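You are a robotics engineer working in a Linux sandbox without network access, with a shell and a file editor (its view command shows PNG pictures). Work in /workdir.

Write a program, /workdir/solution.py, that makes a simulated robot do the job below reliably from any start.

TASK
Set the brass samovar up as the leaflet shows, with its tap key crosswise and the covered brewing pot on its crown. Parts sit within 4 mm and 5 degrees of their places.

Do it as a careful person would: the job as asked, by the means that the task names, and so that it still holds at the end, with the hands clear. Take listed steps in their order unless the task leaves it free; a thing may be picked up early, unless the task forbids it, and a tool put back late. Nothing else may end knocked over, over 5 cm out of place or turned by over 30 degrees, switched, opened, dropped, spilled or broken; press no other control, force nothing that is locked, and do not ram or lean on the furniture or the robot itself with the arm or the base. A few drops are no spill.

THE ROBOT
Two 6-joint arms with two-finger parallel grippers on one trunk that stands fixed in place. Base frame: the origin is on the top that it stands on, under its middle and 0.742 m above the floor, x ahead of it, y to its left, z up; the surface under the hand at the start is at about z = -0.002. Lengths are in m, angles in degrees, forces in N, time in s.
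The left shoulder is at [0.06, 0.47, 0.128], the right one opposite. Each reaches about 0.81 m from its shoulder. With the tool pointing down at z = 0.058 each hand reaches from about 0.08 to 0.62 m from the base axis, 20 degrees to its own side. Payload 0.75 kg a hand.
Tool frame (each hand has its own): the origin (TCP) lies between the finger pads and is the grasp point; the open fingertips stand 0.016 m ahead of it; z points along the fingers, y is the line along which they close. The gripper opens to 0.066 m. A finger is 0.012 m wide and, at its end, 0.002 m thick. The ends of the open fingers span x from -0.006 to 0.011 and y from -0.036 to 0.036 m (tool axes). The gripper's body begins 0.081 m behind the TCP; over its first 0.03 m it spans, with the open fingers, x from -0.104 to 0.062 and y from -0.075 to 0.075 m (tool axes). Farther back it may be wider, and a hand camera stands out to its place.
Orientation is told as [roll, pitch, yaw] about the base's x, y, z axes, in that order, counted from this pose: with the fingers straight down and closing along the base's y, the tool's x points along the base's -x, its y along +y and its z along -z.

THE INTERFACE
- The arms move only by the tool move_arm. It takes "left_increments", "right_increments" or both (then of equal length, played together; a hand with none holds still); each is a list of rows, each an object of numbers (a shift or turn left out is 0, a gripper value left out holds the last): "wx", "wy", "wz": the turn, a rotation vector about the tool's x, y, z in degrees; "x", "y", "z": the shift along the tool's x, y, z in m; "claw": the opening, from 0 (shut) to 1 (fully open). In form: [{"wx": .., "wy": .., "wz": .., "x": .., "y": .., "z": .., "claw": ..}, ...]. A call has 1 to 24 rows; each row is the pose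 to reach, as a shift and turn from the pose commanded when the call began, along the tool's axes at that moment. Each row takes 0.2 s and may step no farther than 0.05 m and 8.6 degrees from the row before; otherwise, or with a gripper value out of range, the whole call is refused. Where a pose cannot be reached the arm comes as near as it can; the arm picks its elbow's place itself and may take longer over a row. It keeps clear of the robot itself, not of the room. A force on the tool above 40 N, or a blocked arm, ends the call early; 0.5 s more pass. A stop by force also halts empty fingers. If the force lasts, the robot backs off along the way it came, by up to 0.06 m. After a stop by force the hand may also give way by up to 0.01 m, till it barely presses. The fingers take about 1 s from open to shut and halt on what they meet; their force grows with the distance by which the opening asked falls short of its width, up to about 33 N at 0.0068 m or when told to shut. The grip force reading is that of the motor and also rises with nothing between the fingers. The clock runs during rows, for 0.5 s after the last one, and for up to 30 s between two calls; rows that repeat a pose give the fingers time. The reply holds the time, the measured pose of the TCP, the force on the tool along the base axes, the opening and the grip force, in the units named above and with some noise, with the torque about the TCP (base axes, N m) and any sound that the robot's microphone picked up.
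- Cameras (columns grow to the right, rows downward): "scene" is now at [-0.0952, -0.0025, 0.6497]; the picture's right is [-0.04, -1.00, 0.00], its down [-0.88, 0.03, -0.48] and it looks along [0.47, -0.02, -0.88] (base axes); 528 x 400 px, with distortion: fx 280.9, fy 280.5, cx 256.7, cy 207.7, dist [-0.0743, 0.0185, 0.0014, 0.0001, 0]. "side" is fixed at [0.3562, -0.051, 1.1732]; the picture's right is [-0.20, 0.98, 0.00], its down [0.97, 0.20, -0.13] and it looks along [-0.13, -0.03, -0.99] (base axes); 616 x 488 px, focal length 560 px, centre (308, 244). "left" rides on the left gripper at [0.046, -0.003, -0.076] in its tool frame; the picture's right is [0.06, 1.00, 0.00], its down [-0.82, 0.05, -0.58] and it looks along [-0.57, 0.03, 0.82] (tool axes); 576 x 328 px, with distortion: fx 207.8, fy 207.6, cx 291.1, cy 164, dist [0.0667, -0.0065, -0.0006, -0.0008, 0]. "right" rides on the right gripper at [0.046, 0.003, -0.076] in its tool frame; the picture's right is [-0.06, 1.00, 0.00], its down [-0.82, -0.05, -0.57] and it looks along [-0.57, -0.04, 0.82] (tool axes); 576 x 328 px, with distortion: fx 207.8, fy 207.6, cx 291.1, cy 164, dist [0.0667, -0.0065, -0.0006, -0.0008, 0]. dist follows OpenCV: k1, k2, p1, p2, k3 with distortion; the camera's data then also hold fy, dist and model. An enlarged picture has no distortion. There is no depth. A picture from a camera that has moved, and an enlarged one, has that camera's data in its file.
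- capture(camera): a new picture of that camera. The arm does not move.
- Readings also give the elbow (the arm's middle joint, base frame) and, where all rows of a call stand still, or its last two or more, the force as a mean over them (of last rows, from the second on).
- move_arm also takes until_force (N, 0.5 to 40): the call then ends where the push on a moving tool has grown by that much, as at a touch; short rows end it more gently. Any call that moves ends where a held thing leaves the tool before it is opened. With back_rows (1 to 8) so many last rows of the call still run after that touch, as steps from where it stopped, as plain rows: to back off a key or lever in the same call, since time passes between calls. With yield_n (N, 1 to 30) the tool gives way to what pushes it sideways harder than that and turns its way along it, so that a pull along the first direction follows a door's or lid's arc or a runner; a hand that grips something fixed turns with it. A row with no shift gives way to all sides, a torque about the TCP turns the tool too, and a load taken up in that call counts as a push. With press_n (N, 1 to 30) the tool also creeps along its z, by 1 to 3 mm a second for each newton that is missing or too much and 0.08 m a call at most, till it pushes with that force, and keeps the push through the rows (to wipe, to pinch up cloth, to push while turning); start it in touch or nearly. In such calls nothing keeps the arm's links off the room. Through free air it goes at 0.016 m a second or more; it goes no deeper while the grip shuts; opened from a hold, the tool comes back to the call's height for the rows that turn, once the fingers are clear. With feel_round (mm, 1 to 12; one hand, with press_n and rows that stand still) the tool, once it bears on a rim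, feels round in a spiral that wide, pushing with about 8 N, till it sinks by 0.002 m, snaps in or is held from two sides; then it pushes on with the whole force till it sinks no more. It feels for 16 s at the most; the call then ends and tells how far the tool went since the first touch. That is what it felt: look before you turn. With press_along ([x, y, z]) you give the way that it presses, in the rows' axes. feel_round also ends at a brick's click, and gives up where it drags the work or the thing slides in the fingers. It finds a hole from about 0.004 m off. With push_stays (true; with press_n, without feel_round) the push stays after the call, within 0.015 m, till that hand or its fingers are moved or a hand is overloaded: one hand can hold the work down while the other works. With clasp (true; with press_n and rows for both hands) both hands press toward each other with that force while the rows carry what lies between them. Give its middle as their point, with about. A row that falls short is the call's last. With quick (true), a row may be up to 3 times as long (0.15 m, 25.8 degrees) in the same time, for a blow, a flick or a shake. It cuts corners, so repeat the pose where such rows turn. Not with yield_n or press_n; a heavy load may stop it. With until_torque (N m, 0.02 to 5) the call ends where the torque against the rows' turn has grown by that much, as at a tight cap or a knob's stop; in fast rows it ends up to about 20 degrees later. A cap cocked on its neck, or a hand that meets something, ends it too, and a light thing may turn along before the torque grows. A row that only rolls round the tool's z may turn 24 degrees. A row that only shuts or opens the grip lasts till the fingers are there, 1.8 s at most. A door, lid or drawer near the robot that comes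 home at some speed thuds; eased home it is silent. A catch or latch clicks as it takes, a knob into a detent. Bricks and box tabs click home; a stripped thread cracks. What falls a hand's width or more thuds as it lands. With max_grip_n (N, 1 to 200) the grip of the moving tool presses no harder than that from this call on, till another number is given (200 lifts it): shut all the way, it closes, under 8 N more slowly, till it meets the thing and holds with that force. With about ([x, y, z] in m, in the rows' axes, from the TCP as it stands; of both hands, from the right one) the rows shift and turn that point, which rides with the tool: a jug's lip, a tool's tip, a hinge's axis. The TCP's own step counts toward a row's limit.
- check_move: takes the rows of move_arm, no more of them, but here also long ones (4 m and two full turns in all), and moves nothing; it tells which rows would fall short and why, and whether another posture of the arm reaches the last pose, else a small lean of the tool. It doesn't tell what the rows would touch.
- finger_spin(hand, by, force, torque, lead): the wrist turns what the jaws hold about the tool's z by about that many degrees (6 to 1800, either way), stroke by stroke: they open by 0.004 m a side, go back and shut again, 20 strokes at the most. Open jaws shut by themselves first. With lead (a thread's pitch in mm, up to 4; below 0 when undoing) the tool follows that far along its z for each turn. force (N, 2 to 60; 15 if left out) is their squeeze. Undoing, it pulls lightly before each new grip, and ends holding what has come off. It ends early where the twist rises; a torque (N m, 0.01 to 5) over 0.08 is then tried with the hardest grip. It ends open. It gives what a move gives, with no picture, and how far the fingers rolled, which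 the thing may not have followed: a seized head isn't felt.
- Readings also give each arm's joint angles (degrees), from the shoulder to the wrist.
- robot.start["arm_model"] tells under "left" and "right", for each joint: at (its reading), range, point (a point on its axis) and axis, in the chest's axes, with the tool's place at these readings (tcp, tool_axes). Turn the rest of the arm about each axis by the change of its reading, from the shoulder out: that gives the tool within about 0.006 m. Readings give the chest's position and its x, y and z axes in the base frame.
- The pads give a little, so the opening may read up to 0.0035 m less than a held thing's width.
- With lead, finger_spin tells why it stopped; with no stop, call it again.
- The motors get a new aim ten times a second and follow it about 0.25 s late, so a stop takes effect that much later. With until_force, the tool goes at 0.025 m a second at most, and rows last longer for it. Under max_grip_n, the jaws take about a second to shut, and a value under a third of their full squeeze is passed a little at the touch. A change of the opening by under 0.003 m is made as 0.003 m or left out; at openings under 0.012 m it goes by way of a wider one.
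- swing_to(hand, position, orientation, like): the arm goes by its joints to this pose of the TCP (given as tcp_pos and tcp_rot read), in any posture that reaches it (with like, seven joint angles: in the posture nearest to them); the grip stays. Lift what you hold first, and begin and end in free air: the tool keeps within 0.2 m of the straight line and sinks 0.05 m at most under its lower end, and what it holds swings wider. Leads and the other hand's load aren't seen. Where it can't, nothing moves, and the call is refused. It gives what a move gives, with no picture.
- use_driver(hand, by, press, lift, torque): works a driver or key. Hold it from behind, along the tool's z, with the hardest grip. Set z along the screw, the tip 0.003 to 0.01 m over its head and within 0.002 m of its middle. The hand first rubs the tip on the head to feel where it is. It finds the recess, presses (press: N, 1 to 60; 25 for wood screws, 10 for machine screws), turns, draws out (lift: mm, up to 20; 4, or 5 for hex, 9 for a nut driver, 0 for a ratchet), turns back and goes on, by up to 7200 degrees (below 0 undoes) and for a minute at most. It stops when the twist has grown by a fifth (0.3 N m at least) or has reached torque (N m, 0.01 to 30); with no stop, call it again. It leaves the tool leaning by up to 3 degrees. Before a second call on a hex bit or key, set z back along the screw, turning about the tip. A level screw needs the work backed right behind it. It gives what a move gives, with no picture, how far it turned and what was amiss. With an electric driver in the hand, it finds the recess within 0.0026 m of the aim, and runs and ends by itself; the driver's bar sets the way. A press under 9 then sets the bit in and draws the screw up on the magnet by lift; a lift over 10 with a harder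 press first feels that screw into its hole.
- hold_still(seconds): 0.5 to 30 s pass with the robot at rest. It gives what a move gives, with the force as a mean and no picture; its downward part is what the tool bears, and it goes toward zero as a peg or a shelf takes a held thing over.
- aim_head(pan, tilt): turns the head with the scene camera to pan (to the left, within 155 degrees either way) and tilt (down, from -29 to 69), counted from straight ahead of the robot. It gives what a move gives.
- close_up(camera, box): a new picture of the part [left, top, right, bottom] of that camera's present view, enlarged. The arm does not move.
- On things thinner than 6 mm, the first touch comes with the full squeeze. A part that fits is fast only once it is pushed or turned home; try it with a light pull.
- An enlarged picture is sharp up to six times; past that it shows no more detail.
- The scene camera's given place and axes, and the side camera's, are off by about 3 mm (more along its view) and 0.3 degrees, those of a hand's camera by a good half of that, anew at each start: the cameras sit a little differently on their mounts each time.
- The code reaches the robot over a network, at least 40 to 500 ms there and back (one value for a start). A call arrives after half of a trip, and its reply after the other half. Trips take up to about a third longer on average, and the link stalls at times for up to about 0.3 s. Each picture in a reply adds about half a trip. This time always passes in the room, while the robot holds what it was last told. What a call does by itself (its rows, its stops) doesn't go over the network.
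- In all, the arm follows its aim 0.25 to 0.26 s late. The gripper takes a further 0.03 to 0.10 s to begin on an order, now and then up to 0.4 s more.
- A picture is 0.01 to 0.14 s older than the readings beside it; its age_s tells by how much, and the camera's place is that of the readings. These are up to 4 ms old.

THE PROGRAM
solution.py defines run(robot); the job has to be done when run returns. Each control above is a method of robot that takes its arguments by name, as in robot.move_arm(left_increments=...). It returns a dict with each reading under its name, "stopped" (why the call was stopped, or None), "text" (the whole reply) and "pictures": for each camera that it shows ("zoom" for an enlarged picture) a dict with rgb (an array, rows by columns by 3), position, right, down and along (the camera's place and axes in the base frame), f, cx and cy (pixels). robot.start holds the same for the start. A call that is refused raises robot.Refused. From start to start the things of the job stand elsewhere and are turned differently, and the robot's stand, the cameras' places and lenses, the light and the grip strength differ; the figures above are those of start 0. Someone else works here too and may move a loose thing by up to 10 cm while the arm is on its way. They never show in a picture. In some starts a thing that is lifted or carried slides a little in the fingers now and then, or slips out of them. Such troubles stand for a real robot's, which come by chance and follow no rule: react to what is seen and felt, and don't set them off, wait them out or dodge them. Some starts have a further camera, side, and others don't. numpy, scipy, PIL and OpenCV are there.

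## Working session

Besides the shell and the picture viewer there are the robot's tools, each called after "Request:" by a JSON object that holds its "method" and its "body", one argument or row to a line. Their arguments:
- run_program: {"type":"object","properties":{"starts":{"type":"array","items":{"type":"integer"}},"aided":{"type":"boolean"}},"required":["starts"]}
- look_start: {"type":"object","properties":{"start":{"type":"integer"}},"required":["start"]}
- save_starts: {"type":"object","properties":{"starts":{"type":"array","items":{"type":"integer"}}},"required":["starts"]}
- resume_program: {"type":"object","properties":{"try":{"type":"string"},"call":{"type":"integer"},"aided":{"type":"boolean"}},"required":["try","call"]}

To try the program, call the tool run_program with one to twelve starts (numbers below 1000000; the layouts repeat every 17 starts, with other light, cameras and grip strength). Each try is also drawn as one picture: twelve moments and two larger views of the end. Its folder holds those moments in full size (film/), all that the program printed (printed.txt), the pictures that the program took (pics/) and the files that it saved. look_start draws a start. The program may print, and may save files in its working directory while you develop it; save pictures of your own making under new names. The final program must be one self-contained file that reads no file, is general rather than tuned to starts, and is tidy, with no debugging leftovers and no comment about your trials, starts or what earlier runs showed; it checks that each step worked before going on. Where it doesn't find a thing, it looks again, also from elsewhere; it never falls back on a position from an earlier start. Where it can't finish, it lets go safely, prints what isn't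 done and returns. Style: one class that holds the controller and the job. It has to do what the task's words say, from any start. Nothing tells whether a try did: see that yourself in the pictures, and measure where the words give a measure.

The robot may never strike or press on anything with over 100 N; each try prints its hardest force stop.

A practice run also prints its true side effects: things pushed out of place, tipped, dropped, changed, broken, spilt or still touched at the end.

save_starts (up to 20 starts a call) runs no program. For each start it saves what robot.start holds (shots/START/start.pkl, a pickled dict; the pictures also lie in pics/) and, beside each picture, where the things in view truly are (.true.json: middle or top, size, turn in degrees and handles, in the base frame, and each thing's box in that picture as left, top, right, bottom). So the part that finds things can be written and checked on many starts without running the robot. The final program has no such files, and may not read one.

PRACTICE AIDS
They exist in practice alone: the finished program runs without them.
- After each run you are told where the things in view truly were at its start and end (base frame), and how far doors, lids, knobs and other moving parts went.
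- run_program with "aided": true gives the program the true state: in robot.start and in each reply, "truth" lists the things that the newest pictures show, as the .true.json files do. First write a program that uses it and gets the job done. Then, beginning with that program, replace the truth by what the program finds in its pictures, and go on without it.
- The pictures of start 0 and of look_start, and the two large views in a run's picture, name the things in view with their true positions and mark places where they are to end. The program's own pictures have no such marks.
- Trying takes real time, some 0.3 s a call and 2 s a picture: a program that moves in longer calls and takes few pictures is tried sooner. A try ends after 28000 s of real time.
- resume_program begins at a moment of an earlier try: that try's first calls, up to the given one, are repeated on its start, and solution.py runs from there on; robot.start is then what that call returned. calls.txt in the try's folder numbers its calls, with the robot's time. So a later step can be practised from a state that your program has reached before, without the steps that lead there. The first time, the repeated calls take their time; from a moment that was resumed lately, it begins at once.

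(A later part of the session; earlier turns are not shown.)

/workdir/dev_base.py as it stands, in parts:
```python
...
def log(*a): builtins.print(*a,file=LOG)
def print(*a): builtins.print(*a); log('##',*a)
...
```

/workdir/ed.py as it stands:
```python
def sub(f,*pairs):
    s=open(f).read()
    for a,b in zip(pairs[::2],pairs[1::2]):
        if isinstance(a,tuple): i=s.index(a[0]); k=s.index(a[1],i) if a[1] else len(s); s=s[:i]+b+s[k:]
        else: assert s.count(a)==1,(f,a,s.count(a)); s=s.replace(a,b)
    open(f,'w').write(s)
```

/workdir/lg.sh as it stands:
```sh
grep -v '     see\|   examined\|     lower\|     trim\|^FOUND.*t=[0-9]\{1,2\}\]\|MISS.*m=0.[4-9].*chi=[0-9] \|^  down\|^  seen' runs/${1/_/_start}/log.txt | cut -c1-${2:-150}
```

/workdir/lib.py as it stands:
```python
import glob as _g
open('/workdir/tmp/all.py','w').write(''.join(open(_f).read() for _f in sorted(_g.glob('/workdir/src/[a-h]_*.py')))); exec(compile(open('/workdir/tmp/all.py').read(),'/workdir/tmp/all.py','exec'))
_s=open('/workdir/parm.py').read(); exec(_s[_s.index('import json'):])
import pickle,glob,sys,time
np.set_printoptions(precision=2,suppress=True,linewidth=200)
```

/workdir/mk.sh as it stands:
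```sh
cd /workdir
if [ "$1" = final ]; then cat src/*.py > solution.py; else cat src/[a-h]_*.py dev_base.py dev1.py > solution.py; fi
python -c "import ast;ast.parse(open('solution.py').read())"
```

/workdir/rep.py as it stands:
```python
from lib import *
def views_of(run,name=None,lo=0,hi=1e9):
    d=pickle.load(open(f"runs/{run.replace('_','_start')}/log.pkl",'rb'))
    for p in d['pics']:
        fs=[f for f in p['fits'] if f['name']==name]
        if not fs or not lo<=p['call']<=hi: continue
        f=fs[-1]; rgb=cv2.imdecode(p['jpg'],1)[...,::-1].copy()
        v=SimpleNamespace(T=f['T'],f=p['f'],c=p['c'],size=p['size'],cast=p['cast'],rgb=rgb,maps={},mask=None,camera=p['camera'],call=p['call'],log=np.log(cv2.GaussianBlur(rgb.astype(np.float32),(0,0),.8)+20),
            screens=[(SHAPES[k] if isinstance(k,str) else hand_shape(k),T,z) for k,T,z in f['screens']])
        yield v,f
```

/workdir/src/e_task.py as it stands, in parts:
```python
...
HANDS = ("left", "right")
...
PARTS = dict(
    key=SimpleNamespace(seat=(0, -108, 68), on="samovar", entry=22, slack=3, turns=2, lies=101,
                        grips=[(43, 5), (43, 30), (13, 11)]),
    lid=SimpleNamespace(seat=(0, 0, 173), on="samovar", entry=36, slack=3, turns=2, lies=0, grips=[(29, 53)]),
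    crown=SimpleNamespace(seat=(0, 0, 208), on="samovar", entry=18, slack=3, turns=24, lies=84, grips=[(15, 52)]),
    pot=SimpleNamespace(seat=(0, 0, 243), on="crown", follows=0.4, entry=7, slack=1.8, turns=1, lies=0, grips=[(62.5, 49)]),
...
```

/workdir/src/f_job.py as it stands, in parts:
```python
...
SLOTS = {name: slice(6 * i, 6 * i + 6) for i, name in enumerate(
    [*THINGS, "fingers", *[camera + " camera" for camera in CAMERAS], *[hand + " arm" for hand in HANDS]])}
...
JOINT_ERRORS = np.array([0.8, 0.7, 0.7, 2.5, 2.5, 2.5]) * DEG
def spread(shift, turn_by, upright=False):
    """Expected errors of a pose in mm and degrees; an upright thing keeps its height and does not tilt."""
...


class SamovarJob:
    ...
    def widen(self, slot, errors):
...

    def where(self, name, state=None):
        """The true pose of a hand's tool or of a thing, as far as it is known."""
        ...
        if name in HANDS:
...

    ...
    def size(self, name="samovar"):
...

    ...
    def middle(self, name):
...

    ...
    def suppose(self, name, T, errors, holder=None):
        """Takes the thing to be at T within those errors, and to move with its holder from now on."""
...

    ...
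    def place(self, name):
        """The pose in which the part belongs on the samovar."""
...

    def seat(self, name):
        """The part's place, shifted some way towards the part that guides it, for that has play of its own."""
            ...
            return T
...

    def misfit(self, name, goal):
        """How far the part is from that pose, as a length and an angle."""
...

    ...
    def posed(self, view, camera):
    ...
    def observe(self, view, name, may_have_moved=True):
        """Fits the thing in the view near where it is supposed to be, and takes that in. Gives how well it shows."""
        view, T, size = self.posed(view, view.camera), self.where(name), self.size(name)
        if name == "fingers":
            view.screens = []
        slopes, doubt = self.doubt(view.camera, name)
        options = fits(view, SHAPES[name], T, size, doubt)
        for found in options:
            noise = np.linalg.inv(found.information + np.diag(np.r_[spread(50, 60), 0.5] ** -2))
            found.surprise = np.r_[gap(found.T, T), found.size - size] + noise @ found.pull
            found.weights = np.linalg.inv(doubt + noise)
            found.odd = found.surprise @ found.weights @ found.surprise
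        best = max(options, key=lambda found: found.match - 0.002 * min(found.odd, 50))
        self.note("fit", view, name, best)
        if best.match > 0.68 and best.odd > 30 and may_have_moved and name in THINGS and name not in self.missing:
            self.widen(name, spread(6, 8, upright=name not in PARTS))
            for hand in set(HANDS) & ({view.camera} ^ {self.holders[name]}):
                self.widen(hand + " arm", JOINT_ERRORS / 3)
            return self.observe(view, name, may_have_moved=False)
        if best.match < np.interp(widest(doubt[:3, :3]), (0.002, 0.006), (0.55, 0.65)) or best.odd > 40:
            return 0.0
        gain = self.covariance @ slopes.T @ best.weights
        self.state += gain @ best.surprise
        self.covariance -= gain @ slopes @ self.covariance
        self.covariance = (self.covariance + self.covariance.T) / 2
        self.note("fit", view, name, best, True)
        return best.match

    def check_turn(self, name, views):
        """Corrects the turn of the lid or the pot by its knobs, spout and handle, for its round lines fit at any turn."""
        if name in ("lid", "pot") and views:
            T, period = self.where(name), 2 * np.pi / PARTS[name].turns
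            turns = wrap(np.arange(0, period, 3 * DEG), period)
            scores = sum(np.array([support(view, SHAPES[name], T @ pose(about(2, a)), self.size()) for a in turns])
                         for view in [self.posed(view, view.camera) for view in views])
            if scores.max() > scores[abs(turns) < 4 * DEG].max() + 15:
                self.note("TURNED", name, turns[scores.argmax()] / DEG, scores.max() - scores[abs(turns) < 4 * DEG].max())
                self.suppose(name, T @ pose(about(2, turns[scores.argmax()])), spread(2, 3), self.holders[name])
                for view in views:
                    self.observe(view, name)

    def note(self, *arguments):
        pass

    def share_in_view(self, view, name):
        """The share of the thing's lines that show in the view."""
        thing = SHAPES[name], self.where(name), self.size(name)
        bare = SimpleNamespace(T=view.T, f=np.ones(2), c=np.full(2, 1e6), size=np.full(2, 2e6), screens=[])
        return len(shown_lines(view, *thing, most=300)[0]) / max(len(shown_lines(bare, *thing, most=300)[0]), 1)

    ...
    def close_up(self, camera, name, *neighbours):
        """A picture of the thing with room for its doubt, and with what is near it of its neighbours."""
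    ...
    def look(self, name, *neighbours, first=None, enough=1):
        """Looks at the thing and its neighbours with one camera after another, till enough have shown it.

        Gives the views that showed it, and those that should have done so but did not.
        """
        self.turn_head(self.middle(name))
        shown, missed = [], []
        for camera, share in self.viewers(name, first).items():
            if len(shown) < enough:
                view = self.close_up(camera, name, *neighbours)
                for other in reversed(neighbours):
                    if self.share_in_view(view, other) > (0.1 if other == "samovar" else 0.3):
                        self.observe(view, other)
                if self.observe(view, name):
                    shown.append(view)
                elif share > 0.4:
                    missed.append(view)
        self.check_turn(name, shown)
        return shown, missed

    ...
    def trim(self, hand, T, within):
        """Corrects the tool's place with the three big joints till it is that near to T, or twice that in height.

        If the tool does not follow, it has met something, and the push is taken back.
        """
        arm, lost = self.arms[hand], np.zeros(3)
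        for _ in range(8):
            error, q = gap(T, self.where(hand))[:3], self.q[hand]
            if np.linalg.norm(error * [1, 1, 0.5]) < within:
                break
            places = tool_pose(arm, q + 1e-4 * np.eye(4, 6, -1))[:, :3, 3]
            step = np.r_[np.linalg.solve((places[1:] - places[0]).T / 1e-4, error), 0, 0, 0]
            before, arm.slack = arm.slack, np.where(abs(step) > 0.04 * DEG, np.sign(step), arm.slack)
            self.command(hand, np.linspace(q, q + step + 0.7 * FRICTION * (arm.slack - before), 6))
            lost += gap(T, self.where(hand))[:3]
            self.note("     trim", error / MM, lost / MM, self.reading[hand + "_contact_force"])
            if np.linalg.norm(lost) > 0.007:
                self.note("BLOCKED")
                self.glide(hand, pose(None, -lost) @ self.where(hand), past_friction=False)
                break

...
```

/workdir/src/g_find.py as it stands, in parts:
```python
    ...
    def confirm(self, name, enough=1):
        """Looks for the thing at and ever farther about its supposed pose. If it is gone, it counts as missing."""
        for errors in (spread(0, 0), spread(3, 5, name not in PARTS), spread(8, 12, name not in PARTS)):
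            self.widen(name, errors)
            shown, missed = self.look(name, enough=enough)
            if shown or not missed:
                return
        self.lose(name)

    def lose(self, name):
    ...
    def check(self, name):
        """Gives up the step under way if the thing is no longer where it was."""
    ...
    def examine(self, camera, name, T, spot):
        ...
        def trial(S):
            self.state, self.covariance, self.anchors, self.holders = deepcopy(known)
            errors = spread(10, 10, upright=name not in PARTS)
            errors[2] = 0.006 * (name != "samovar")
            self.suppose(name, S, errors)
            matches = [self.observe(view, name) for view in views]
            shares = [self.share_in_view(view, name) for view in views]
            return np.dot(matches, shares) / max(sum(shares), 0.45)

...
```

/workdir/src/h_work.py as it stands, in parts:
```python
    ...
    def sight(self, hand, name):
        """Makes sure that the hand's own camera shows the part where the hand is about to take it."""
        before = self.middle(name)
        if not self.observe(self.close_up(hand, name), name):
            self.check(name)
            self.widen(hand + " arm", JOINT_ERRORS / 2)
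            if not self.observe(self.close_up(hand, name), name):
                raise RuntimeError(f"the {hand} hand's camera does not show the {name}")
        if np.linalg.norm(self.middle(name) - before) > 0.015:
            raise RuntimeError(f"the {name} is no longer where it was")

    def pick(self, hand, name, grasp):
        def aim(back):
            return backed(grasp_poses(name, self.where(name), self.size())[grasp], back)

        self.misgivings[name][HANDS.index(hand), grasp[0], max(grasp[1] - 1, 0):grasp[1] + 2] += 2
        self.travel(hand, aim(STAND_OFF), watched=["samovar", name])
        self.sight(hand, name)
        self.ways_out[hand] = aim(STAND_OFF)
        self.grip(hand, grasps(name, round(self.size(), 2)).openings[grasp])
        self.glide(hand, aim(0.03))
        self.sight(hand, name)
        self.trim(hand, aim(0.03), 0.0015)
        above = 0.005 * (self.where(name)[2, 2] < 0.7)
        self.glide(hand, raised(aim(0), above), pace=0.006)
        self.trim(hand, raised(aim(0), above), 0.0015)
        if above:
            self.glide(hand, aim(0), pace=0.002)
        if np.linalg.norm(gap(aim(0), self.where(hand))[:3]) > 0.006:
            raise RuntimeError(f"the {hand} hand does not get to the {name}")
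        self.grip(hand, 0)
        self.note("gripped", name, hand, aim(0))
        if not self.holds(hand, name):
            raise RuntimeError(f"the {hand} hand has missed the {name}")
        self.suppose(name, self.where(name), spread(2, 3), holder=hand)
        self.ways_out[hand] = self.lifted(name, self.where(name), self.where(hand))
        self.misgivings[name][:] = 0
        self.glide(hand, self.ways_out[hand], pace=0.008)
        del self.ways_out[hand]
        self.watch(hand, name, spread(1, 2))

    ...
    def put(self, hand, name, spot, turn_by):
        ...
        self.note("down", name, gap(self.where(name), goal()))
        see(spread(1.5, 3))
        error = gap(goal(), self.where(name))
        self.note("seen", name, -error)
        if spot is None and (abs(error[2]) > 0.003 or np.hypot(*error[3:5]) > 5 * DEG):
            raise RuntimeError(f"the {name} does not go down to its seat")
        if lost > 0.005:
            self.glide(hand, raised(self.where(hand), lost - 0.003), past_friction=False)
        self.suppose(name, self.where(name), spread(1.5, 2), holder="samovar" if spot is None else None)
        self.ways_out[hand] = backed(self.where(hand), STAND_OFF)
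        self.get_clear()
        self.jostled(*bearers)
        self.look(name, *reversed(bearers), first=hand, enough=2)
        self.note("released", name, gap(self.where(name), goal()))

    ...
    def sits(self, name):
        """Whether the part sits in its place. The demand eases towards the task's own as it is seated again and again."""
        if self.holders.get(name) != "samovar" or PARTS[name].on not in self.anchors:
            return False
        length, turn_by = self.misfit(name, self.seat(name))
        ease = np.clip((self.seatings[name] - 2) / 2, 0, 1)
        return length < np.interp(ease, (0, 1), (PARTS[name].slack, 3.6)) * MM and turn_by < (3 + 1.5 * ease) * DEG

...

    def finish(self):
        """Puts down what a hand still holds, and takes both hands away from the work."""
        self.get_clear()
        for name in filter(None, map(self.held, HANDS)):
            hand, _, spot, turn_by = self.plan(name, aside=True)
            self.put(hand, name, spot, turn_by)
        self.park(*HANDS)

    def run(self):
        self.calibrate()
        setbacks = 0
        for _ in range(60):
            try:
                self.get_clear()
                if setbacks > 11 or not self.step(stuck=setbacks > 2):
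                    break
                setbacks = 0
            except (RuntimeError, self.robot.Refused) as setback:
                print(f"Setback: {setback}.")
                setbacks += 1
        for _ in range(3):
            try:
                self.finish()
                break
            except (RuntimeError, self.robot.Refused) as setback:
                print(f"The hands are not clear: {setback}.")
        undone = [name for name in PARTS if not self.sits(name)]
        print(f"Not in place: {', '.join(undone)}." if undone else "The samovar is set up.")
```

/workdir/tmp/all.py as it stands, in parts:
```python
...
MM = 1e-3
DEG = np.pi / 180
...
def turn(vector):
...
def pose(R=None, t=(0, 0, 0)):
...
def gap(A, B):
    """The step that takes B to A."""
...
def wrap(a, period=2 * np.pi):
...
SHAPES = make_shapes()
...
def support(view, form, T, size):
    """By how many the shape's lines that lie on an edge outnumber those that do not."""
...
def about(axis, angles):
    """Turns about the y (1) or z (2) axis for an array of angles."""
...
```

Request:
{"method": "run_program", "body": {
  "starts": [13,5,11,17],
  "aided": true
}}

```text
start 13: the program ran to its end; ended at 459 s after 318 calls; force stops 0; side effects: none; picture: runs/016_start13/film.png
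truly, at the start (base frame, m): brass charcoal samovar middle [0.315, 0.036, 0.104], turned -85.0 degrees; brass tap key middle [0.266, 0.204, 0.025], turned -122.0 degrees; samovar ring lid middle [0.401, 0.381, 0.023], turned 50.0 degrees; samovar crown middle [0.082, -0.177, 0.017], turned -36.0 degrees; small brewing pot middle [0.434, -0.374, 0.033], turned 122.0 degrees; brewing pot cover middle [0.297, -0.121, 0.012], turned 158.0 degrees; teapot board middle [0.367, -0.275, 0.002], turned -81.0 degrees; samovar leaflet middle [0.624, -0.214, 0.13], turned -88.0 degrees; samovar lid board middle [0.329, 0.352, 0.013], turned -78.0 degrees
truly, at the end (base frame, m): brass charcoal samovar middle [0.315, 0.036, 0.104], turned -85.0 degrees; brass tap key middle [0.235, 0.029, 0.089], turned -86.0 degrees; samovar ring lid middle [0.336, 0.036, 0.178], turned 95.0 degrees; samovar crown middle [0.335, 0.038, 0.213], turned -122.0 degrees; small brewing pot middle [0.335, 0.036, 0.257], turned -85.0 degrees; brewing pot cover middle [0.336, 0.037, 0.296], turned -137.0 degrees; samovar lid board middle [0.329, 0.352, 0.013], turned -78.0 degrees; teapot board middle [0.367, -0.275, 0.002], turned -81.0 degrees
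The samovar is set up.

start 5: the program ran to its end; ended at 641 s after 370 calls; force stops 0; side effects: none; picture: runs/016_start5/film.png
truly, at the start (base frame, m): brass charcoal samovar middle [0.358, -0.007, 0.101], turned -87.0 degrees; brass tap key middle [0.222, 0.085, 0.023], turned -152.0 degrees; samovar ring lid middle [0.15, 0.269, 0.014], turned -40.0 degrees; samovar crown middle [0.181, -0.174, 0.016], turned -147.0 degrees; small brewing pot middle [0.424, -0.372, 0.035], turned 70.0 degrees; brewing pot cover middle [0.263, -0.41, 0.015], turned -80.0 degrees; teapot board middle [0.344, -0.295, 0.001], turned -83.0 degrees; samovar lid board middle [0.368, 0.3, 0.012], turned -107.0 degrees; samovar leaflet middle [0.618, -0.329, 0.129], turned -93.0 degrees
truly, at the end (base frame, m): brass charcoal samovar middle [0.358, -0.007, 0.101], turned -87.0 degrees; brass tap key middle [0.278, -0.011, 0.086], turned -87.0 degrees; samovar ring lid middle [0.378, -0.005, 0.174], turned 93.0 degrees; samovar crown middle [0.378, -0.007, 0.209], turned 154.0 degrees; small brewing pot middle [0.378, -0.006, 0.253], turned -87.0 degrees; brewing pot cover middle [0.378, -0.005, 0.291], turned 5.0 degrees; teapot board middle [0.344, -0.295, 0.001], turned -83.0 degrees; samovar lid board middle [0.368, 0.3, 0.012], turned -107.0 degrees
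Setback: the lid is no longer where it was.
The samovar is set up.

start 11: the program ran to its end; ended at 478 s after 293 calls; force stops 0; side effects: none; picture: runs/016_start11/film.png
truly, at the start (base frame, m): brass charcoal samovar middle [0.346, -0.102, 0.115], turned -106.0 degrees; brass tap key middle [0.246, 0.135, 0.025], turned 81.0 degrees; samovar ring lid middle [0.532, 0.11, 0.021], turned 166.0 degrees; samovar crown middle [0.029, -0.173, 0.017], turned -61.0 degrees; small brewing pot middle [0.367, -0.382, 0.039], turned 172.0 degrees; brewing pot cover middle [0.139, -0.278, 0.01], turned 99.0 degrees; teapot board middle [0.309, -0.41, -0.001], turned -94.0 degrees; samovar leaflet middle [0.569, -0.42, 0.127], turned -97.0 degrees; samovar lid board middle [0.406, 0.192, 0.012], turned -105.0 degrees
truly, at the end (base frame, m): brass charcoal samovar middle [0.346, -0.102, 0.115], turned -106.0 degrees; brass tap key middle [0.477, -0.138, 0.025], turned -106.0 degrees; samovar ring lid middle [0.532, 0.11, 0.021], turned 166.0 degrees; samovar crown middle [0.029, -0.173, 0.017], turned -61.0 degrees; small brewing pot middle [0.367, -0.382, 0.039], turned 172.0 degrees; brewing pot cover middle [0.139, -0.278, 0.01], turned 99.0 degrees; teapot board middle [0.309, -0.41, -0.001], turned -94.0 degrees; samovar leaflet middle [0.569, -0.42, 0.127], turned -97.0 degrees
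Setback: no hand can move the key.
Setback: no hand can move the key.
Setback: no hand can move the key.
Setback: no hand can move the key.
Setback: no hand can move the key.
Setback: no hand can move the key.
Setback: no hand can move the key.
Setback: no hand can move the key.
Setback: no hand can move the key.
Setback: no hand can move the key.
Setback: no hand can move the key.
Setback: no hand can move the key.
Not in place: key, lid, crown, pot, cover.

start 17: the program ran to its end; ended at 507 s after 329 calls; force stops 0; side effects: none; picture: runs/016_start17/film.png
truly, at the start (base frame, m): brass charcoal samovar middle [0.213, 0.026, 0.117], turned -92.0 degrees; brass tap key middle [0.203, 0.272, 0.038], turned -163.0 degrees; samovar ring lid middle [0.369, 0.289, 0.027], turned 109.0 degrees; samovar crown middle [0.068, -0.247, 0.024], turned 35.0 degrees; small brewing pot middle [0.246, -0.332, 0.041], turned 136.0 degrees; brewing pot cover middle [0.337, -0.159, 0.014], turned 65.0 degrees; teapot board middle [0.217, -0.281, 0.002], turned -114.0 degrees; samovar lid board middle [0.292, 0.306, 0.015], turned -120.0 degrees; samovar leaflet middle [0.479, -0.339, 0.13], turned -97.0 degrees
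truly, at the end (base frame, m): brass charcoal samovar middle [0.213, 0.026, 0.117], turned -92.0 degrees; brass tap key middle [0.122, 0.03, 0.1], turned -92.0 degrees; samovar ring lid middle [0.237, 0.025, 0.2], turned 89.0 degrees; samovar crown middle [0.236, 0.025, 0.24], turned -143.0 degrees; small brewing pot middle [0.236, 0.025, 0.289], turned -92.0 degrees; brewing pot cover middle [0.236, 0.025, 0.333], turned 33.0 degrees; samovar leaflet middle [0.479, -0.339, 0.13], turned -97.0 degrees; samovar lid board middle [0.292, 0.306, 0.015], turned -120.0 degrees; teapot board middle [0.217, -0.281, 0.002], turned -114.0 degrees
The samovar is set up.
```

```bash
cd /workdir && sh lg.sh 016_11 | head -40; head -30 runs/016_start11/log.txt | cut -c1-150; grep -c BLOCKED runs/016*/log.txt
```

```text
TURNED [27 t=8] pot 54.0 164.22443389892578
PLAN key [57 t=8] cost=10.0 left heading=180 tilt=10 spot=[190.   60.   -6.7] turn=180
  gripped key [67 t=178] width=4.2 force=33.1 off=[-0.  -0.8  1.3 -0.1  0.  -0. ]
  entry key [78 t=192] [ 0.1  0.3 15.   0.4  0.2  0.2] size=1.066
  released key [86 t=204] [ 0.5 -1.   1.   0.3 -0.2  0.3] size=1.066
PLAN key [99 t=216] cost=4.6 right heading=180 tilt=10 spot=None turn=180
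BLOCKED [111 t=251]
  gripped key [115 t=257] width=4.2 force=32.7 off=[-0.3  0.6 -1.2 -0.2  0.2 -0. ]
    MISS key     right  [124 t=272] m=0.74 n=160 chi=40 d=[-1.6 -4.8 -8.6 -6.1  1.9  0.6 -0.9] err=[0.9 2.5 6.5] yaw=-0 tilt=1/5
    MISS samovar right  [128 t=278] m=0.33 n=150 chi=1 d=[ 0.4  0.4  0.1  0.2 -0.3 -0.1  0. ] err=[ 44.8 -10.3  -1.1] yaw=-179 tilt=0/0
    MISS samovar right  [132 t=283] m=0.31 n=141 chi=1 d=[ 0.3  0.4  0.4  0.3 -0.3  0.   0.1] err=[ 44.9 -10.2  -1.1] yaw=-179 tilt=0/0
  entry key [133 t=283] [-0.3  0.1 28.2 -0.   0.2 -0.4] size=1.064
    MISS samovar right  [139 t=293] m=0.39 n=124 chi=4 d=[-0.2 -1.  -1.2 -0.5 -0.2  1.3  0. ] err=[ 44.9 -10.2  -1. ] yaw=-179 tilt=0/0
    MISS key     right  [144 t=302] m=0.22 n=170 chi=26 d=[  2.9  -8.1 -11.9   1.7  -2.7   2.3  -2.3] err=[ 1.4  1.4 71.6] yaw=-0 tilt=0/0
    MISS key     scene  [145 t=302] m=0.72 n=165 chi=59 d=[-6.7 10.3 -4.4 -0.5 -0.3 -0.1 -3.4] err=[ 1.4  1.2 71.6] yaw=-0 tilt=0/0
    MISS key     left   [146 t=302] m=0.13 n=180 chi=1 d=[-0.1  0.7  2.3  0.8 -0.8 -0.5  0.8] err=[-5.4 11.7 68.1] yaw=-0 tilt=2/0
  released key [146 t=302] [-6.6 10.2 -3.9 -0.3 -1.7 -0.6] size=1.064
    MISS key     right  [153 t=316] m=0.03 n=170 chi=0 d=[-1.1  0.3 -0.7  0.1  0.2  0.2  0.6] err=[-5.2 11.4 66.6] yaw=-0 tilt=2/0
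    MISS key     side   [154 t=316] m=0.22 n=51 chi=4 d=[  1.4  -5.7 -10.4  -4.3  -1.2  -1.8   0.4] err=[-5.2 11.4 66.6] yaw=-0 tilt=2/0
    MISS key     left   [155 t=316] m=0.13 n=184 chi=2 d=[-0.7 -0.3  0.6  0.4 -0.1  0.  -0.1] err=[-5.2 11.4 66.6] yaw=-0 tilt=2/0
PLAN key [161 t=316] cost=inf left heading=0 tilt=-170 spot=None turn=0
## Setback: no hand can move the key.
    MISS key     right  [165 t=316] m=0.02 n=155 chi=0 d=[ 0.7 -0.8 -0.1 -0.  -0.2  0.3  0.7] err=[-5.1 11.2 64.8] yaw=-0 tilt=2/0
    MISS key     side   [166 t=316] m=0.18 n=47 chi=4 d=[ 7.2 -2.5 -7.9 -1.7 -5.9 -0.1 -7.1] err=[-5.1 11.2 64.8] yaw=-0 tilt=2/0
    MISS key     left   [167 t=316] m=0.16 n=190 chi=0 d=[-0.3 -0.3 -0.4  0.1  0.7 -0.7 -0.4] err=[-5.1 11.2 64.8] yaw=-0 tilt=2/0
PLAN key [173 t=316] cost=inf left heading=0 tilt=-170 spot=None turn=0
## Setback: no hand can move the key.
    MISS key     left   [177 t=316] m=0.15 n=190 chi=3 d=[-0.5 -0.8  1.3 -0.7 -0.3  0.8 -1.7] err=[-5.  11.  63.3] yaw=-0 tilt=2/0
    MISS key     right  [178 t=316] m=0.03 n=148 chi=0 d=[ 0.3 -1.7 -2.5 -0.6 -0.4  0.3  0.4] err=[-5.  11.  63.3] yaw=-0 tilt=2/0
    MISS key     side   [179 t=316] m=0.19 n=50 chi=3 d=[ 5.  -1.5 -6.  -1.1 -5.4  0.5  0.9] err=[-5.  11.  63.3] yaw=-0 tilt=2/0
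PLAN key [185 t=316] cost=inf left heading=0 tilt=-170 spot=None turn=0
## Setback: no hand can move the key.
    MISS key     right  [189 t=316] m=0.03 n=147 chi=0 d=[ 0.2 -1.  -1.7 -0.3 -0.2  0.6 -0.1] err=[-5.  10.8 62.1] yaw=-0 tilt=1/0
    MISS key     left   [190 t=316] m=0.13 n=189 chi=3 d=[-0.8 -0.9  2.2  0.3  0.5  1.  -2.4] err=[-5.  10.8 62.1] yaw=-0 tilt=1/0
    MISS key     side   [191 t=316] m=0.20 n=48 chi=3 d=[ 1.6 -1.5 -7.4 -0.6 -1.5 -0.   0.2] err=[-5.  10.8 62.1] yaw=-0 tilt=1/0
PLAN key [197 t=316] cost=inf left heading=0 tilt=-170 spot=None turn=0
## Setback: no hand can move the key.
    MISS key     left   [201 t=316] m=0.10 n=176 chi=2 d=[-0.9 -0.3  0.2  1.8  0.5 -0.7 -0.6] err=[-4.9 10.7 61. ] yaw=-0 tilt=1/0
    MISS key     right  [202 t=316] m=0.04 n=146 chi=0 d=[-0.3  0.2 -0.7 -0.4  0.4  0.3 -0.8] err=[-4.9 10.7 61. ] yaw=-0 tilt=1/0
    MISS key     side   [203 t=316] m=0.19 n=47 chi=2 d=[ 1.  -2.4 -6.7 -2.  -0.9  0.6  1. ] err=[-4.9 10.7 61. ] yaw=-0 tilt=1/0
     see fingers right  [0 t=0] m=0.98 n=160 chi=1 d=[-0.5 -0.1  0.6  0.2 -0.1  0.3  0. ] 
     see fingers left   [0 t=0] m=0.98 n=160 chi=1 d=[-0.5 -1.3  0.2 -0.2  0.1 -0.3  0. ] 
     see samovar scene  [9 t=8] m=0.73 n=658 chi=2 d=[-0.2  8.  11.   0.1  0.2 -4.2  5.4] err=[ 47.3 -14.7   2.4] yaw=-178 tilt=0/0
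   examined samovar scene [9 t=8] [ 392.8 -112.6   -3. ] 0.73 0.00 0.00 0.00
     see samovar scene  [9 t=8] m=0.73 n=658 chi=2 d=[-0.2  8.  11.   0.1  0.2 -4.2  5.4] err=[ 47.3 -14.7   2.4] yaw=-178 tilt=0/0
     see samovar scene  [12 t=8] m=0.73 n=658 chi=2 d=[-0.2  8.  11.   0.1  0.2 -4.2  5.4] err=[ 47.3 -14.7   2.4] yaw=-178 tilt=0/0
     see samovar side   [12 t=8] m=0.81 n=821 chi=5 d=[-3.9  1.9  3.5 -0.   0.2 -1.4 -0.1] err=[ 46.7 -13.2   2.6] yaw=-179 tilt=0/0
     see samovar left   [12 t=8] m=0.70 n=703 chi=5 d=[-22.1  -7.2  -4.3   0.3  -2.2  -4.3   0.1] err=[ 46.9 -13.2   0.2] yaw=-179 tilt=0/0
     see samovar scene  [12 t=8] m=0.73 n=658 chi=2 d=[-0.2  8.  11.   0.1  0.2 -4.2  5.4] err=[ 47.3 -14.7   2.4] yaw=-178 tilt=0/0
     see samovar side   [12 t=8] m=0.81 n=821 chi=5 d=[-3.9  1.9  3.5 -0.   0.2 -1.4 -0.1] err=[ 46.7 -13.2   2.6] yaw=-179 tilt=0/0
     see samovar left   [12 t=8] m=0.70 n=703 chi=5 d=[-22.1  -7.2  -4.3   0.3  -2.2  -4.3   0.1] err=[ 46.9 -13.2   0.2] yaw=-179 tilt=0/0
FOUND samovar [12 t=8] at [ 392.9 -115.2  115.2] yaw=75 tilt=0 size=1.065 err=[ 46.9 -13.2   0.2] yaw=-179 tilt=0/0
     see leaflet scene  [13 t=8] m=0.97 n=434 chi=0 d=[-1.3 -0.9 -4.   0.1  0.2  0.3  0.2] err=[ 1.4 -1.2 -2.8] yaw=-1 tilt=0/0
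   examined leaflet scene [13 t=8] [ 551.9 -414.6   -0.6] 0.97 0.00
     see leaflet scene  [13 t=8] m=0.97 n=434 chi=0 d=[-1.3 -0.9 -4.   0.1  0.2  0.3  0.2] err=[ 1.4 -1.2 -2.8] yaw=-1 tilt=0/0
     see leaflet scene  [15 t=8] m=0.97 n=434 chi=0 d=[-1.3 -0.9 -4.   0.1  0.2  0.3  0.2] err=[ 1.4 -1.2 -2.8] yaw=-1 tilt=0/0
     see leaflet side   [15 t=8] m=0.97 n=337 chi=2 d=[ 3.2  0.6  1.3 -0.2 -0.4  0.6 -0.1] err=[ 2.5 -0.7 -1.8] yaw=-0 tilt=0/0
     see leaflet left   [15 t=8] m=0.93 n=209 chi=3 d=[-0.1  4.4 -1.8 -0.1 -0.3  0.6  0.6] err=[ 1.5  0.7 -2.5] yaw=-0 tilt=0/0
     see leaflet scene  [15 t=8] m=0.97 n=434 chi=0 d=[-1.3 -0.9 -4.   0.1  0.2  0.3  0.2] err=[ 1.4 -1.2 -2.8] yaw=-1 tilt=0/0
     see leaflet side   [15 t=8] m=0.97 n=337 chi=2 d=[ 3.2  0.6  1.3 -0.2 -0.4  0.6 -0.1] err=[ 2.5 -0.7 -1.8] yaw=-0 tilt=0/0
     see leaflet left   [15 t=8] m=0.93 n=209 chi=3 d=[-0.1  4.4 -1.8 -0.1 -0.3  0.6  0.6] err=[ 1.5  0.7 -2.5] yaw=-0 tilt=0/0
FOUND leaflet [15 t=8] at [ 570.5 -419.3  124.5] yaw=-97 tilt=0 size=1.065 err=[ 1.5  0.7 -2.5] yaw=-0 tilt=0/0
     see lid     scene  [22 t=8] m=0.97 n=383 chi=1 d=[-1.6  0.7 -3.   3.1  5.4  5.4  0.5] err=[ 1.9 -1.5 -0.3] yaw=-1 tilt=6/6
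     see lid     scene  [22 t=8] m=0.93 n=381 chi=2 d=[ -1.6   1.8   0.9   2.4   5.8 -10.3   0.2] err=[ 1.8 -1.5 -0.2] yaw=4 tilt=6/6
     see lid     scene  [22 t=8] m=0.93 n=382 chi=1 d=[-1.4  0.8 -4.8  2.9  5.5 -0.4  0.6] err=[ 1.9 -1.4 -0.3] yaw=-66 tilt=6/6
     see lid     scene  [22 t=8] m=0.93 n=381 chi=1 d=[-3.2 -0.2  9.7  2.6  5.7 -5.5 -0.6] err=[ 1.9 -1.4 -0.3] yaw=49 tilt=6/6
   examined lid scene [22 t=8] [533.4 107.9  -0.3] 0.97 0.93 0.93 0.93
     see lid     scene  [22 t=8] m=0.97 n=383 chi=1 d=[-1.6  0.7 -3.   3.1  5.4  5.4  0.5] err=[ 1.9 -1.5 -0.3] yaw=-1 tilt=6/6
     see lid     scene  [24 t=8] m=0.97 n=383 chi=1 d=[-1.6  0.7 -3.   3.1  5.4  5.4  0.5] err=[ 1.9 -1.5 -0.3] yaw=-1 tilt=6/6
     see lid     side   [24 t=8] m=0.88 n=441 chi=1 d=[-0.7  0.2  0.7 -0.2  0.2  0.5  0.1] err=[ 1.5 -1.5  0.3] yaw=-0 tilt=6/6
runs/016_start11/log.txt:1
runs/016_start13/log.txt:0
runs/016_start17/log.txt:0
runs/016_start5/log.txt:0
```

```bash
cd /workdir && grep -B4 -A3 BLOCKED runs/016_start11/log.txt | cut -c1-150; python - <<'E'
import re,glob,numpy as np
L=[];N=[]
for f in glob.glob('runs/016*/log.txt'):
    seq=[];last=-5
    for l in open(f):
        m=re.match(r'\s+trim \[(\d+) t=\d+\] \[(.*?)\] \[(.*?)\] \[(.*?)\]',l)
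        if m:
            c=int(m[1]); 
            if c!=last+1 and seq: L.append(max(seq)); N.append(len(seq)); seq=[]
            seq.append(np.linalg.norm([float(x) for x in m[3].split()])); last=c
print(np.sort(L).round(1)); print(np.bincount(N))
E
```

```text
     see key     right  [108 t=244] m=0.88 n=136 chi=2 d=[ 0.5  0.2 -0.6 -0.3  0.7 -0.  -0.2] err=[0.2 1.5 0.3] yaw=0 tilt=0/0
     trim [109 t=247] [-3.8  0.9 -2.5] [-1.5  1.3  2.6] [-0.1, -7.6, -1.8]
     trim [110 t=249] [-1.5  1.3  2.6] [-0.3  0.1  3.9] [0.6, 1.5, -1.2]
     trim [111 t=251] [ 1.2 -1.1  1.3] [1.1 2.2 8.7] [0.3, -0.6, -0.9]
BLOCKED [111 t=251]
     trim [114 t=255] [ 0.4  0.  -6.7] [ 0.8 -0.2  1.2] [-2.1, -7.1, -0.2]
  gripped key [115 t=257] width=4.2 force=32.7 off=[-0.3  0.6 -1.2 -0.2  0.2 -0. ]
     see key     right  [117 t=259] m=0.91 n=112 chi=0 d=[ 0.2  0.2  0.2 -0.4  0.6 -0.3 -0.2] err=[ 1.   1.4 -0.3] yaw=-1 tilt=1/1
[0.5 0.8 1.6 1.7 2.  2.  2.1 2.1 2.1 2.3 2.3 2.5 2.5 2.5 2.9 3.  3.6 3.8
 4.2 5.2 9. ]
[ 0  7 11  1  0  1  0  0  1]
```

```bash
cd /workdir && cat > e1.py <<'E'
from ed import sub
sub('src/f_job.py',
'''            lost += gap(T, self.where(hand))[:3]
''','''            left = gap(T, self.where(hand))[:3]
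            lost = (lost + left) * (np.linalg.norm(left - error) < 0.3 * np.linalg.norm(error))
''',
('    def check_turn(','    def note('),
'''    def check_turn(self, name, views):
        """Corrects a thing's turn by its tap, knobs, spout or handles, for its round lines fit at any turn."""
        if name not in ("samovar", "lid", "pot") or not views:
            return
        T, period = self.where(name), np.pi if name == "lid" else 2 * np.pi
        views, turns = [self.posed(view, view.camera) for view in views], wrap(np.arange(0, period, 3 * DEG), period)

        @lru_cache(None)
        def score(a):
            return sum(support(view, SHAPES[name], T @ pose(about(2, a)), self.size()) for view in views)

        if name in self.missing or score(0) < max(map(score, turns[5::11])) + 15:
            best = max(turns, key=score)
            self.note("     scanned", name, best / DEG, score(best) - score(0))
            if score(best) > max(map(score, turns[[0, 1, -1]])) + (3 if name in self.missing else 15):
                self.note("TURNED", name, best / DEG, score(best) - score(0))
                self.suppose(name, T @ pose(about(2, best)), spread(2, 3, upright=name not in PARTS), self.holders[name])
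                for view in views:
                    self.observe(view, name)

''')
sub('src/g_find.py',
'''            if shown or not missed:
                return
        self.lose(name)
''','''            if len(shown) >= len(missed):
                return
        self.lose(name)
''')
sub('src/h_work.py',
'''                setbacks += 1
''','''                setbacks += 1
                if setbacks % 4 == 0:
                    self.forget()
''',
'''    def finish(self):''','''    def forget(self):
        """Doubts what is known of the arms and of the things on the table, so that all of it is found anew."""
        for hand in HANDS:
            self.widen(hand + " arm", JOINT_ERRORS / 2)
        for name in [name for name in self.anchors if not self.holders[name]]:
            self.lose(name)

    def finish(self):''')
E
python e1.py; cat > t27.py <<'E'
from rep import *
for run,name in [a.split(':') for a in sys.argv[1:]]:
    out=[]; t0=time.time()
    for v,f in list(views_of(run,name))[:24]:
        sc=np.array([support(v,SHAPES[name],f['found']@pose(about(2,y*DEG)),f['size']) for y in (0,180,90,15,48)])
        out.append(f'{v.camera[:2]} {(sc[1:]-sc[0]).round().astype(int)}')
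    print(run,name,f'{(time.time()-t0)/len(out):.2f}s',' | '.join(out))
E
OMP_NUM_THREADS=1 python t27.py 016_11:samovar 016_13:samovar
```

```text
016_11 samovar 0.06s sc [  2 -79 -59 -68] | si [  69 -127 -148 -180] | ri [  3 -18 -19 -44] | le [  81  -79  -81 -101] | sc [  70 -146 -114 -147] | sc [  68 -148 -119 -152] | si [  74 -124 -147 -179] | sc [  70 -141 -112 -145] | sc [  71 -144 -115 -149] | si [  60 -126 -156 -186] | ri [ 10  -4 -10   2] | le [  89  -99 -109 -133] | si [  53 -127 -157 -195] | ri [31 25  8 16] | le [  87  -95 -104 -124] | si [  52 -126 -154 -191] | ri [31 14 12 14] | le [  87  -84 -107 -126] | si [  52 -127 -160 -191] | ri [  7  -3  -1 -21] | le [  77  -99 -106 -133] | ri [24  7  2 13] | sc [  54 -148 -128 -150] | le [  79  -91 -104 -115]
016_13 samovar 0.07s sc [-16 -75 -82 -91] | si [ -73 -234 -247 -276] | ri [-114 -135 -162 -199] | le [ -92  -85 -123 -170] | sc [ -61 -196 -196 -213] | sc [ -52 -183 -167 -199] | sc [ -22 -144 -130 -157] | le [ -9 -23 -26 -55] | sc [ -29 -144 -137 -168] | ri [-116 -183 -184 -216] | sc [ -28 -156 -138 -176] | le [-19 -24 -40 -68] | sc [ -33 -157 -140 -173] | sc [ -30 -155 -137 -169] | le [-19 -24 -33 -67] | sc [ -31 -154 -138 -167] | sc [ -32 -156 -135 -168] | le [-27 -48 -47 -77] | sc [ -32 -153 -134 -173] | le [-26 -42 -63 -86] | sc [ -37 -170 -164 -179] | sc [ -37 -166 -157 -182] | si [ -10 -152 -132 -157] | si [ -43 -158 -182 -201]
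```

```bash
cd /workdir && cat > e1.py <<'E'
from ed import sub
sub('src/f_job.py',
'''        """Fits the thing in the view near where it is supposed to be, and takes that in. Gives how well it shows."""
''','''        """Fits the thing in the view near where it is supposed to be, and takes that in.

        Gives how well it shows: above zero if it does, zero if that is unclear, and below zero if it is not there.
        """
''',
'''best.odd > 40:
            return 0.0
''','''best.odd > 40:
            return min(best.match - 0.4, 0.0)
''',
'''                if self.observe(view, name):
                    shown.append(view)
                elif share > 0.4:
''','''                verdict = self.observe(view, name)
                if verdict > 0:
                    shown.append(view)
                elif verdict < 0 and share > 0.4:
''')
sub('src/g_find.py','matches = [self.observe(view, name) for view in views]','matches = [max(self.observe(view, name), 0) for view in views]')
sub('src/h_work.py',
('        before = self.middle(name)\n        if not self.observe','    def pick('),
'''        before = self.middle(name)
        if self.observe(self.close_up(hand, name), name) <= 0:
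            self.check(name)
            self.widen(hand + " arm", JOINT_ERRORS / 2)
            if self.observe(self.close_up(hand, name), name) <= 0:
                raise RuntimeError(f"the {hand} hand's camera does not show the {name}")
        if np.linalg.norm(self.middle(name) - before) > 0.015:
            raise RuntimeError(f"the {name} is no longer where it was")

''',
'self.suppose(name, self.where(name), spread(1.5, 2), holder="samovar"','self.suppose(name, self.where(name), spread(2.5, 3), holder="samovar"',
'''        length, turn_by = self.misfit(name, self.seat(name))
''','''        if np.diag(self.covariance)[SLOTS[name]][:3].min() > (2 * MM) ** 2:
            return False
        length, turn_by = self.misfit(name, self.seat(name))
''','Whether the part sits in its place.','Whether the part was seen in its place.')
E
python e1.py; sh mk.sh; sed -i 's/     trim/     trim\\|     scanned/' lg.sh
```

```text
(no output)
```

Request:
{"method": "run_program", "body": {
  "starts": [11,2,4,9,10,12],
  "aided": true
}}

```text
start 11: the program ran to its end; ended at 706 s after 404 calls; force stops 0; side effects: none; picture: runs/017_start11/film.png
truly, at the start (base frame, m): brass charcoal samovar middle [0.346, -0.102, 0.115], turned -106.0 degrees; brass tap key middle [0.246, 0.135, 0.025], turned 81.0 degrees; samovar ring lid middle [0.532, 0.11, 0.021], turned 166.0 degrees; samovar crown middle [0.029, -0.173, 0.017], turned -61.0 degrees; small brewing pot middle [0.367, -0.382, 0.039], turned 172.0 degrees; brewing pot cover middle [0.139, -0.278, 0.01], turned 99.0 degrees; teapot board middle [0.309, -0.41, -0.001], turned -94.0 degrees; samovar leaflet middle [0.569, -0.42, 0.127], turned -97.0 degrees; samovar lid board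 middle [0.406, 0.192, 0.012], turned -105.0 degrees
truly, at the end (base frame, m): brass charcoal samovar middle [0.346, -0.102, 0.115], turned -106.0 degrees; brass tap key middle [0.257, -0.077, 0.098], turned 75.0 degrees; samovar ring lid middle [0.368, -0.11, 0.199], turned 74.0 degrees; samovar crown middle [0.369, -0.108, 0.239], turned -75.0 degrees; small brewing pot middle [0.368, -0.11, 0.289], turned -106.0 degrees; brewing pot cover middle [0.369, -0.11, 0.333], turned -98.0 degrees; teapot board middle [0.309, -0.41, -0.001], turned -94.0 degrees; samovar leaflet middle [0.569, -0.42, 0.127], turned -97.0 degrees
Setback: the crown does not go down to its seat.
Setback: the crown has turned in the fingers.
The samovar is set up.

start 2: the program ran to its end; ended at 486 s after 366 calls; force stops 0; side effects: none; picture: runs/017_start2/film.png
truly, at the start (base frame, m): brass charcoal samovar middle [0.336, -0.067, 0.106], turned -105.0 degrees; brass tap key middle [0.271, 0.216, 0.03], turned -74.0 degrees; samovar ring lid middle [0.407, 0.296, 0.019], turned -177.0 degrees; samovar crown middle [0.162, -0.092, 0.012], turned 176.0 degrees; small brewing pot middle [0.259, -0.415, 0.034], turned 75.0 degrees; brewing pot cover middle [0.266, -0.259, 0.015], turned -131.0 degrees; teapot board middle [0.236, -0.322, -0.005], turned -111.0 degrees; samovar lid board middle [0.366, 0.23, 0.008], turned -124.0 degrees; samovar leaflet middle [0.507, -0.442, 0.124], turned -97.0 degrees
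truly, at the end (base frame, m): brass charcoal samovar middle [0.336, -0.067, 0.106], turned -105.0 degrees; brass tap key middle [0.251, -0.043, 0.089], turned -105.0 degrees; samovar ring lid middle [0.357, -0.072, 0.185], turned -105.0 degrees; samovar crown middle [0.357, -0.072, 0.224], turned -96.0 degrees; small brewing pot middle [0.356, -0.072, 0.271], turned -105.0 degrees; brewing pot cover middle [0.356, -0.072, 0.313], turned 111.0 degrees; teapot board middle [0.236, -0.322, -0.005], turned -111.0 degrees; samovar leaflet middle [0.507, -0.442, 0.124], turned -97.0 degrees; samovar lid board middle [0.366, 0.23, 0.008], turned -124.0 degrees
Setback: the cover is no longer where it was.
The samovar is set up.

start 4: the program ran to its end; ended at 701 s after 472 calls; force stops 0; side effects: none; picture: runs/017_start4/film.png
truly, at the start (base frame, m): brass charcoal samovar middle [0.329, -0.065, 0.101], turned -53.0 degrees; brass tap key middle [0.196, 0.235, 0.028], turned -119.0 degrees; samovar ring lid middle [0.401, 0.195, 0.014], turned -7.0 degrees; samovar crown middle [0.149, -0.248, 0.011], turned -121.0 degrees; small brewing pot middle [0.346, -0.491, 0.023], turned -158.0 degrees; brewing pot cover middle [0.354, -0.325, 0.015], turned 29.0 degrees; teapot board middle [0.408, -0.308, -0.004], turned -73.0 degrees; samovar lid board middle [0.256, 0.248, 0.007], turned -81.0 degrees; samovar leaflet middle [0.651, -0.277, 0.124], turned -79.0 degrees
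truly, at the end (base frame, m): brass charcoal samovar middle [0.329, -0.065, 0.101], turned -53.0 degrees; brass tap key middle [0.262, -0.115, 0.085], turned 127.0 degrees; samovar ring lid middle [0.346, -0.053, 0.177], turned -51.0 degrees; samovar crown middle [0.346, -0.053, 0.214], turned -71.0 degrees; small brewing pot middle [0.346, -0.054, 0.259], turned -53.0 degrees; brewing pot cover middle [0.346, -0.053, 0.299], turned -98.0 degrees; samovar lid board middle [0.256, 0.248, 0.007], turned -81.0 degrees; teapot board middle [0.408, -0.308, -0.004], turned -73.0 degrees
The samovar is set up.

start 9: the program ran to its end; ended at 568 s after 317 calls; force stops 0; side effects: none; picture: runs/017_start9/film.png
truly, at the start (base frame, m): brass charcoal samovar middle [0.224, 0.024, 0.102], turned -92.0 degrees; brass tap key middle [0.397, 0.12, 0.023], turned 141.0 degrees; samovar ring lid middle [0.355, 0.362, 0.022], turned -131.0 degrees; samovar crown middle [0.197, -0.381, 0.024], turned -85.0 degrees; small brewing pot middle [0.166, -0.236, 0.036], turned 78.0 degrees; brewing pot cover middle [0.371, -0.201, 0.01], turned -45.0 degrees; samovar lid board middle [0.297, 0.35, 0.011], turned -112.0 degrees; teapot board middle [0.247, -0.292, 0.0], turned -66.0 degrees; samovar leaflet middle [0.538, -0.285, 0.129], turned -87.0 degrees
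truly, at the end (base frame, m): brass charcoal samovar middle [0.224, 0.024, 0.102], turned -92.0 degrees; brass tap key middle [0.144, 0.026, 0.087], turned -91.0 degrees; samovar ring lid middle [0.245, 0.022, 0.175], turned -92.0 degrees; samovar crown middle [0.244, 0.023, 0.21], turned 108.0 degrees; small brewing pot middle [0.245, 0.022, 0.254], turned -91.0 degrees; brewing pot cover middle [0.245, 0.022, 0.292], turned -3.0 degrees; samovar lid board middle [0.297, 0.35, 0.011], turned -112.0 degrees; teapot board middle [0.247, -0.292, 0.0], turned -66.0 degrees; samovar leaflet middle [0.538, -0.285, 0.129], turned -87.0 degrees
The samovar is set up.

start 10: the program ran to its end; ended at 605 s after 328 calls; force stops 0; side effects: none; picture: runs/017_start10/film.png
truly, at the start (base frame, m): brass charcoal samovar middle [0.312, -0.025, 0.112], turned -88.0 degrees; brass tap key middle [0.171, 0.349, 0.028], turned 133.0 degrees; samovar ring lid middle [0.433, 0.292, 0.026], turned -58.0 degrees; samovar crown middle [0.175, -0.248, 0.029], turned 118.0 degrees; small brewing pot middle [0.347, -0.314, 0.041], turned 101.0 degrees; brewing pot cover middle [0.175, -0.361, 0.023], turned 94.0 degrees; teapot board middle [0.264, -0.284, 0.003], turned -100.0 degrees; samovar leaflet middle [0.539, -0.272, 0.131], turned -96.0 degrees; samovar lid board middle [0.365, 0.317, 0.015], turned -93.0 degrees
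truly, at the end (base frame, m): brass charcoal samovar middle [0.312, -0.025, 0.112], turned -88.0 degrees; brass tap key middle [0.226, -0.028, 0.096], turned 92.0 degrees; samovar ring lid middle [0.334, -0.025, 0.191], turned -89.0 degrees; samovar crown middle [0.334, -0.024, 0.229], turned -47.0 degrees; small brewing pot middle [0.334, -0.026, 0.276], turned -89.0 degrees; brewing pot cover middle [0.333, -0.024, 0.317], turned -114.0 degrees; teapot board middle [0.264, -0.284, 0.003], turned -100.0 degrees; samovar lid board middle [0.365, 0.317, 0.015], turned -93.0 degrees; samovar leaflet middle [0.539, -0.272, 0.131], turned -96.0 degrees
The samovar is set up.

start 12: the program ran to its end; ended at 493 s after 329 calls; force stops 0; side effects: none; picture: runs/017_start12/film.png
truly, at the start (base frame, m): brass charcoal samovar middle [0.27, 0.139, 0.108], turned -85.0 degrees; brass tap key middle [0.245, 0.309, 0.033], turned -16.0 degrees; samovar ring lid middle [0.471, 0.319, 0.019], turned -93.0 degrees; samovar crown middle [0.297, -0.091, 0.021], turned -105.0 degrees; small brewing pot middle [0.246, -0.248, 0.038], turned 1.0 degrees; brewing pot cover middle [0.429, -0.023, 0.01], turned -140.0 degrees; samovar lid board middle [0.329, 0.395, 0.012], turned -85.0 degrees; teapot board middle [0.343, -0.203, 0.0], turned -93.0 degrees; samovar leaflet middle [0.607, -0.131, 0.128], turned -89.0 degrees
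truly, at the end (base frame, m): brass charcoal samovar middle [0.27, 0.139, 0.108], turned -85.0 degrees; brass tap key middle [0.183, 0.132, 0.092], turned 95.0 degrees; samovar ring lid middle [0.292, 0.141, 0.187], turned -85.0 degrees; samovar crown middle [0.292, 0.141, 0.225], turned -141.0 degrees; small brewing pot middle [0.292, 0.141, 0.272], turned -86.0 degrees; brewing pot cover middle [0.291, 0.144, 0.313], turned -60.0 degrees; samovar lid board middle [0.329, 0.395, 0.012], turned -85.0 degrees; teapot board middle [0.343, -0.203, 0.0], turned -93.0 degrees
The samovar is set up.
```

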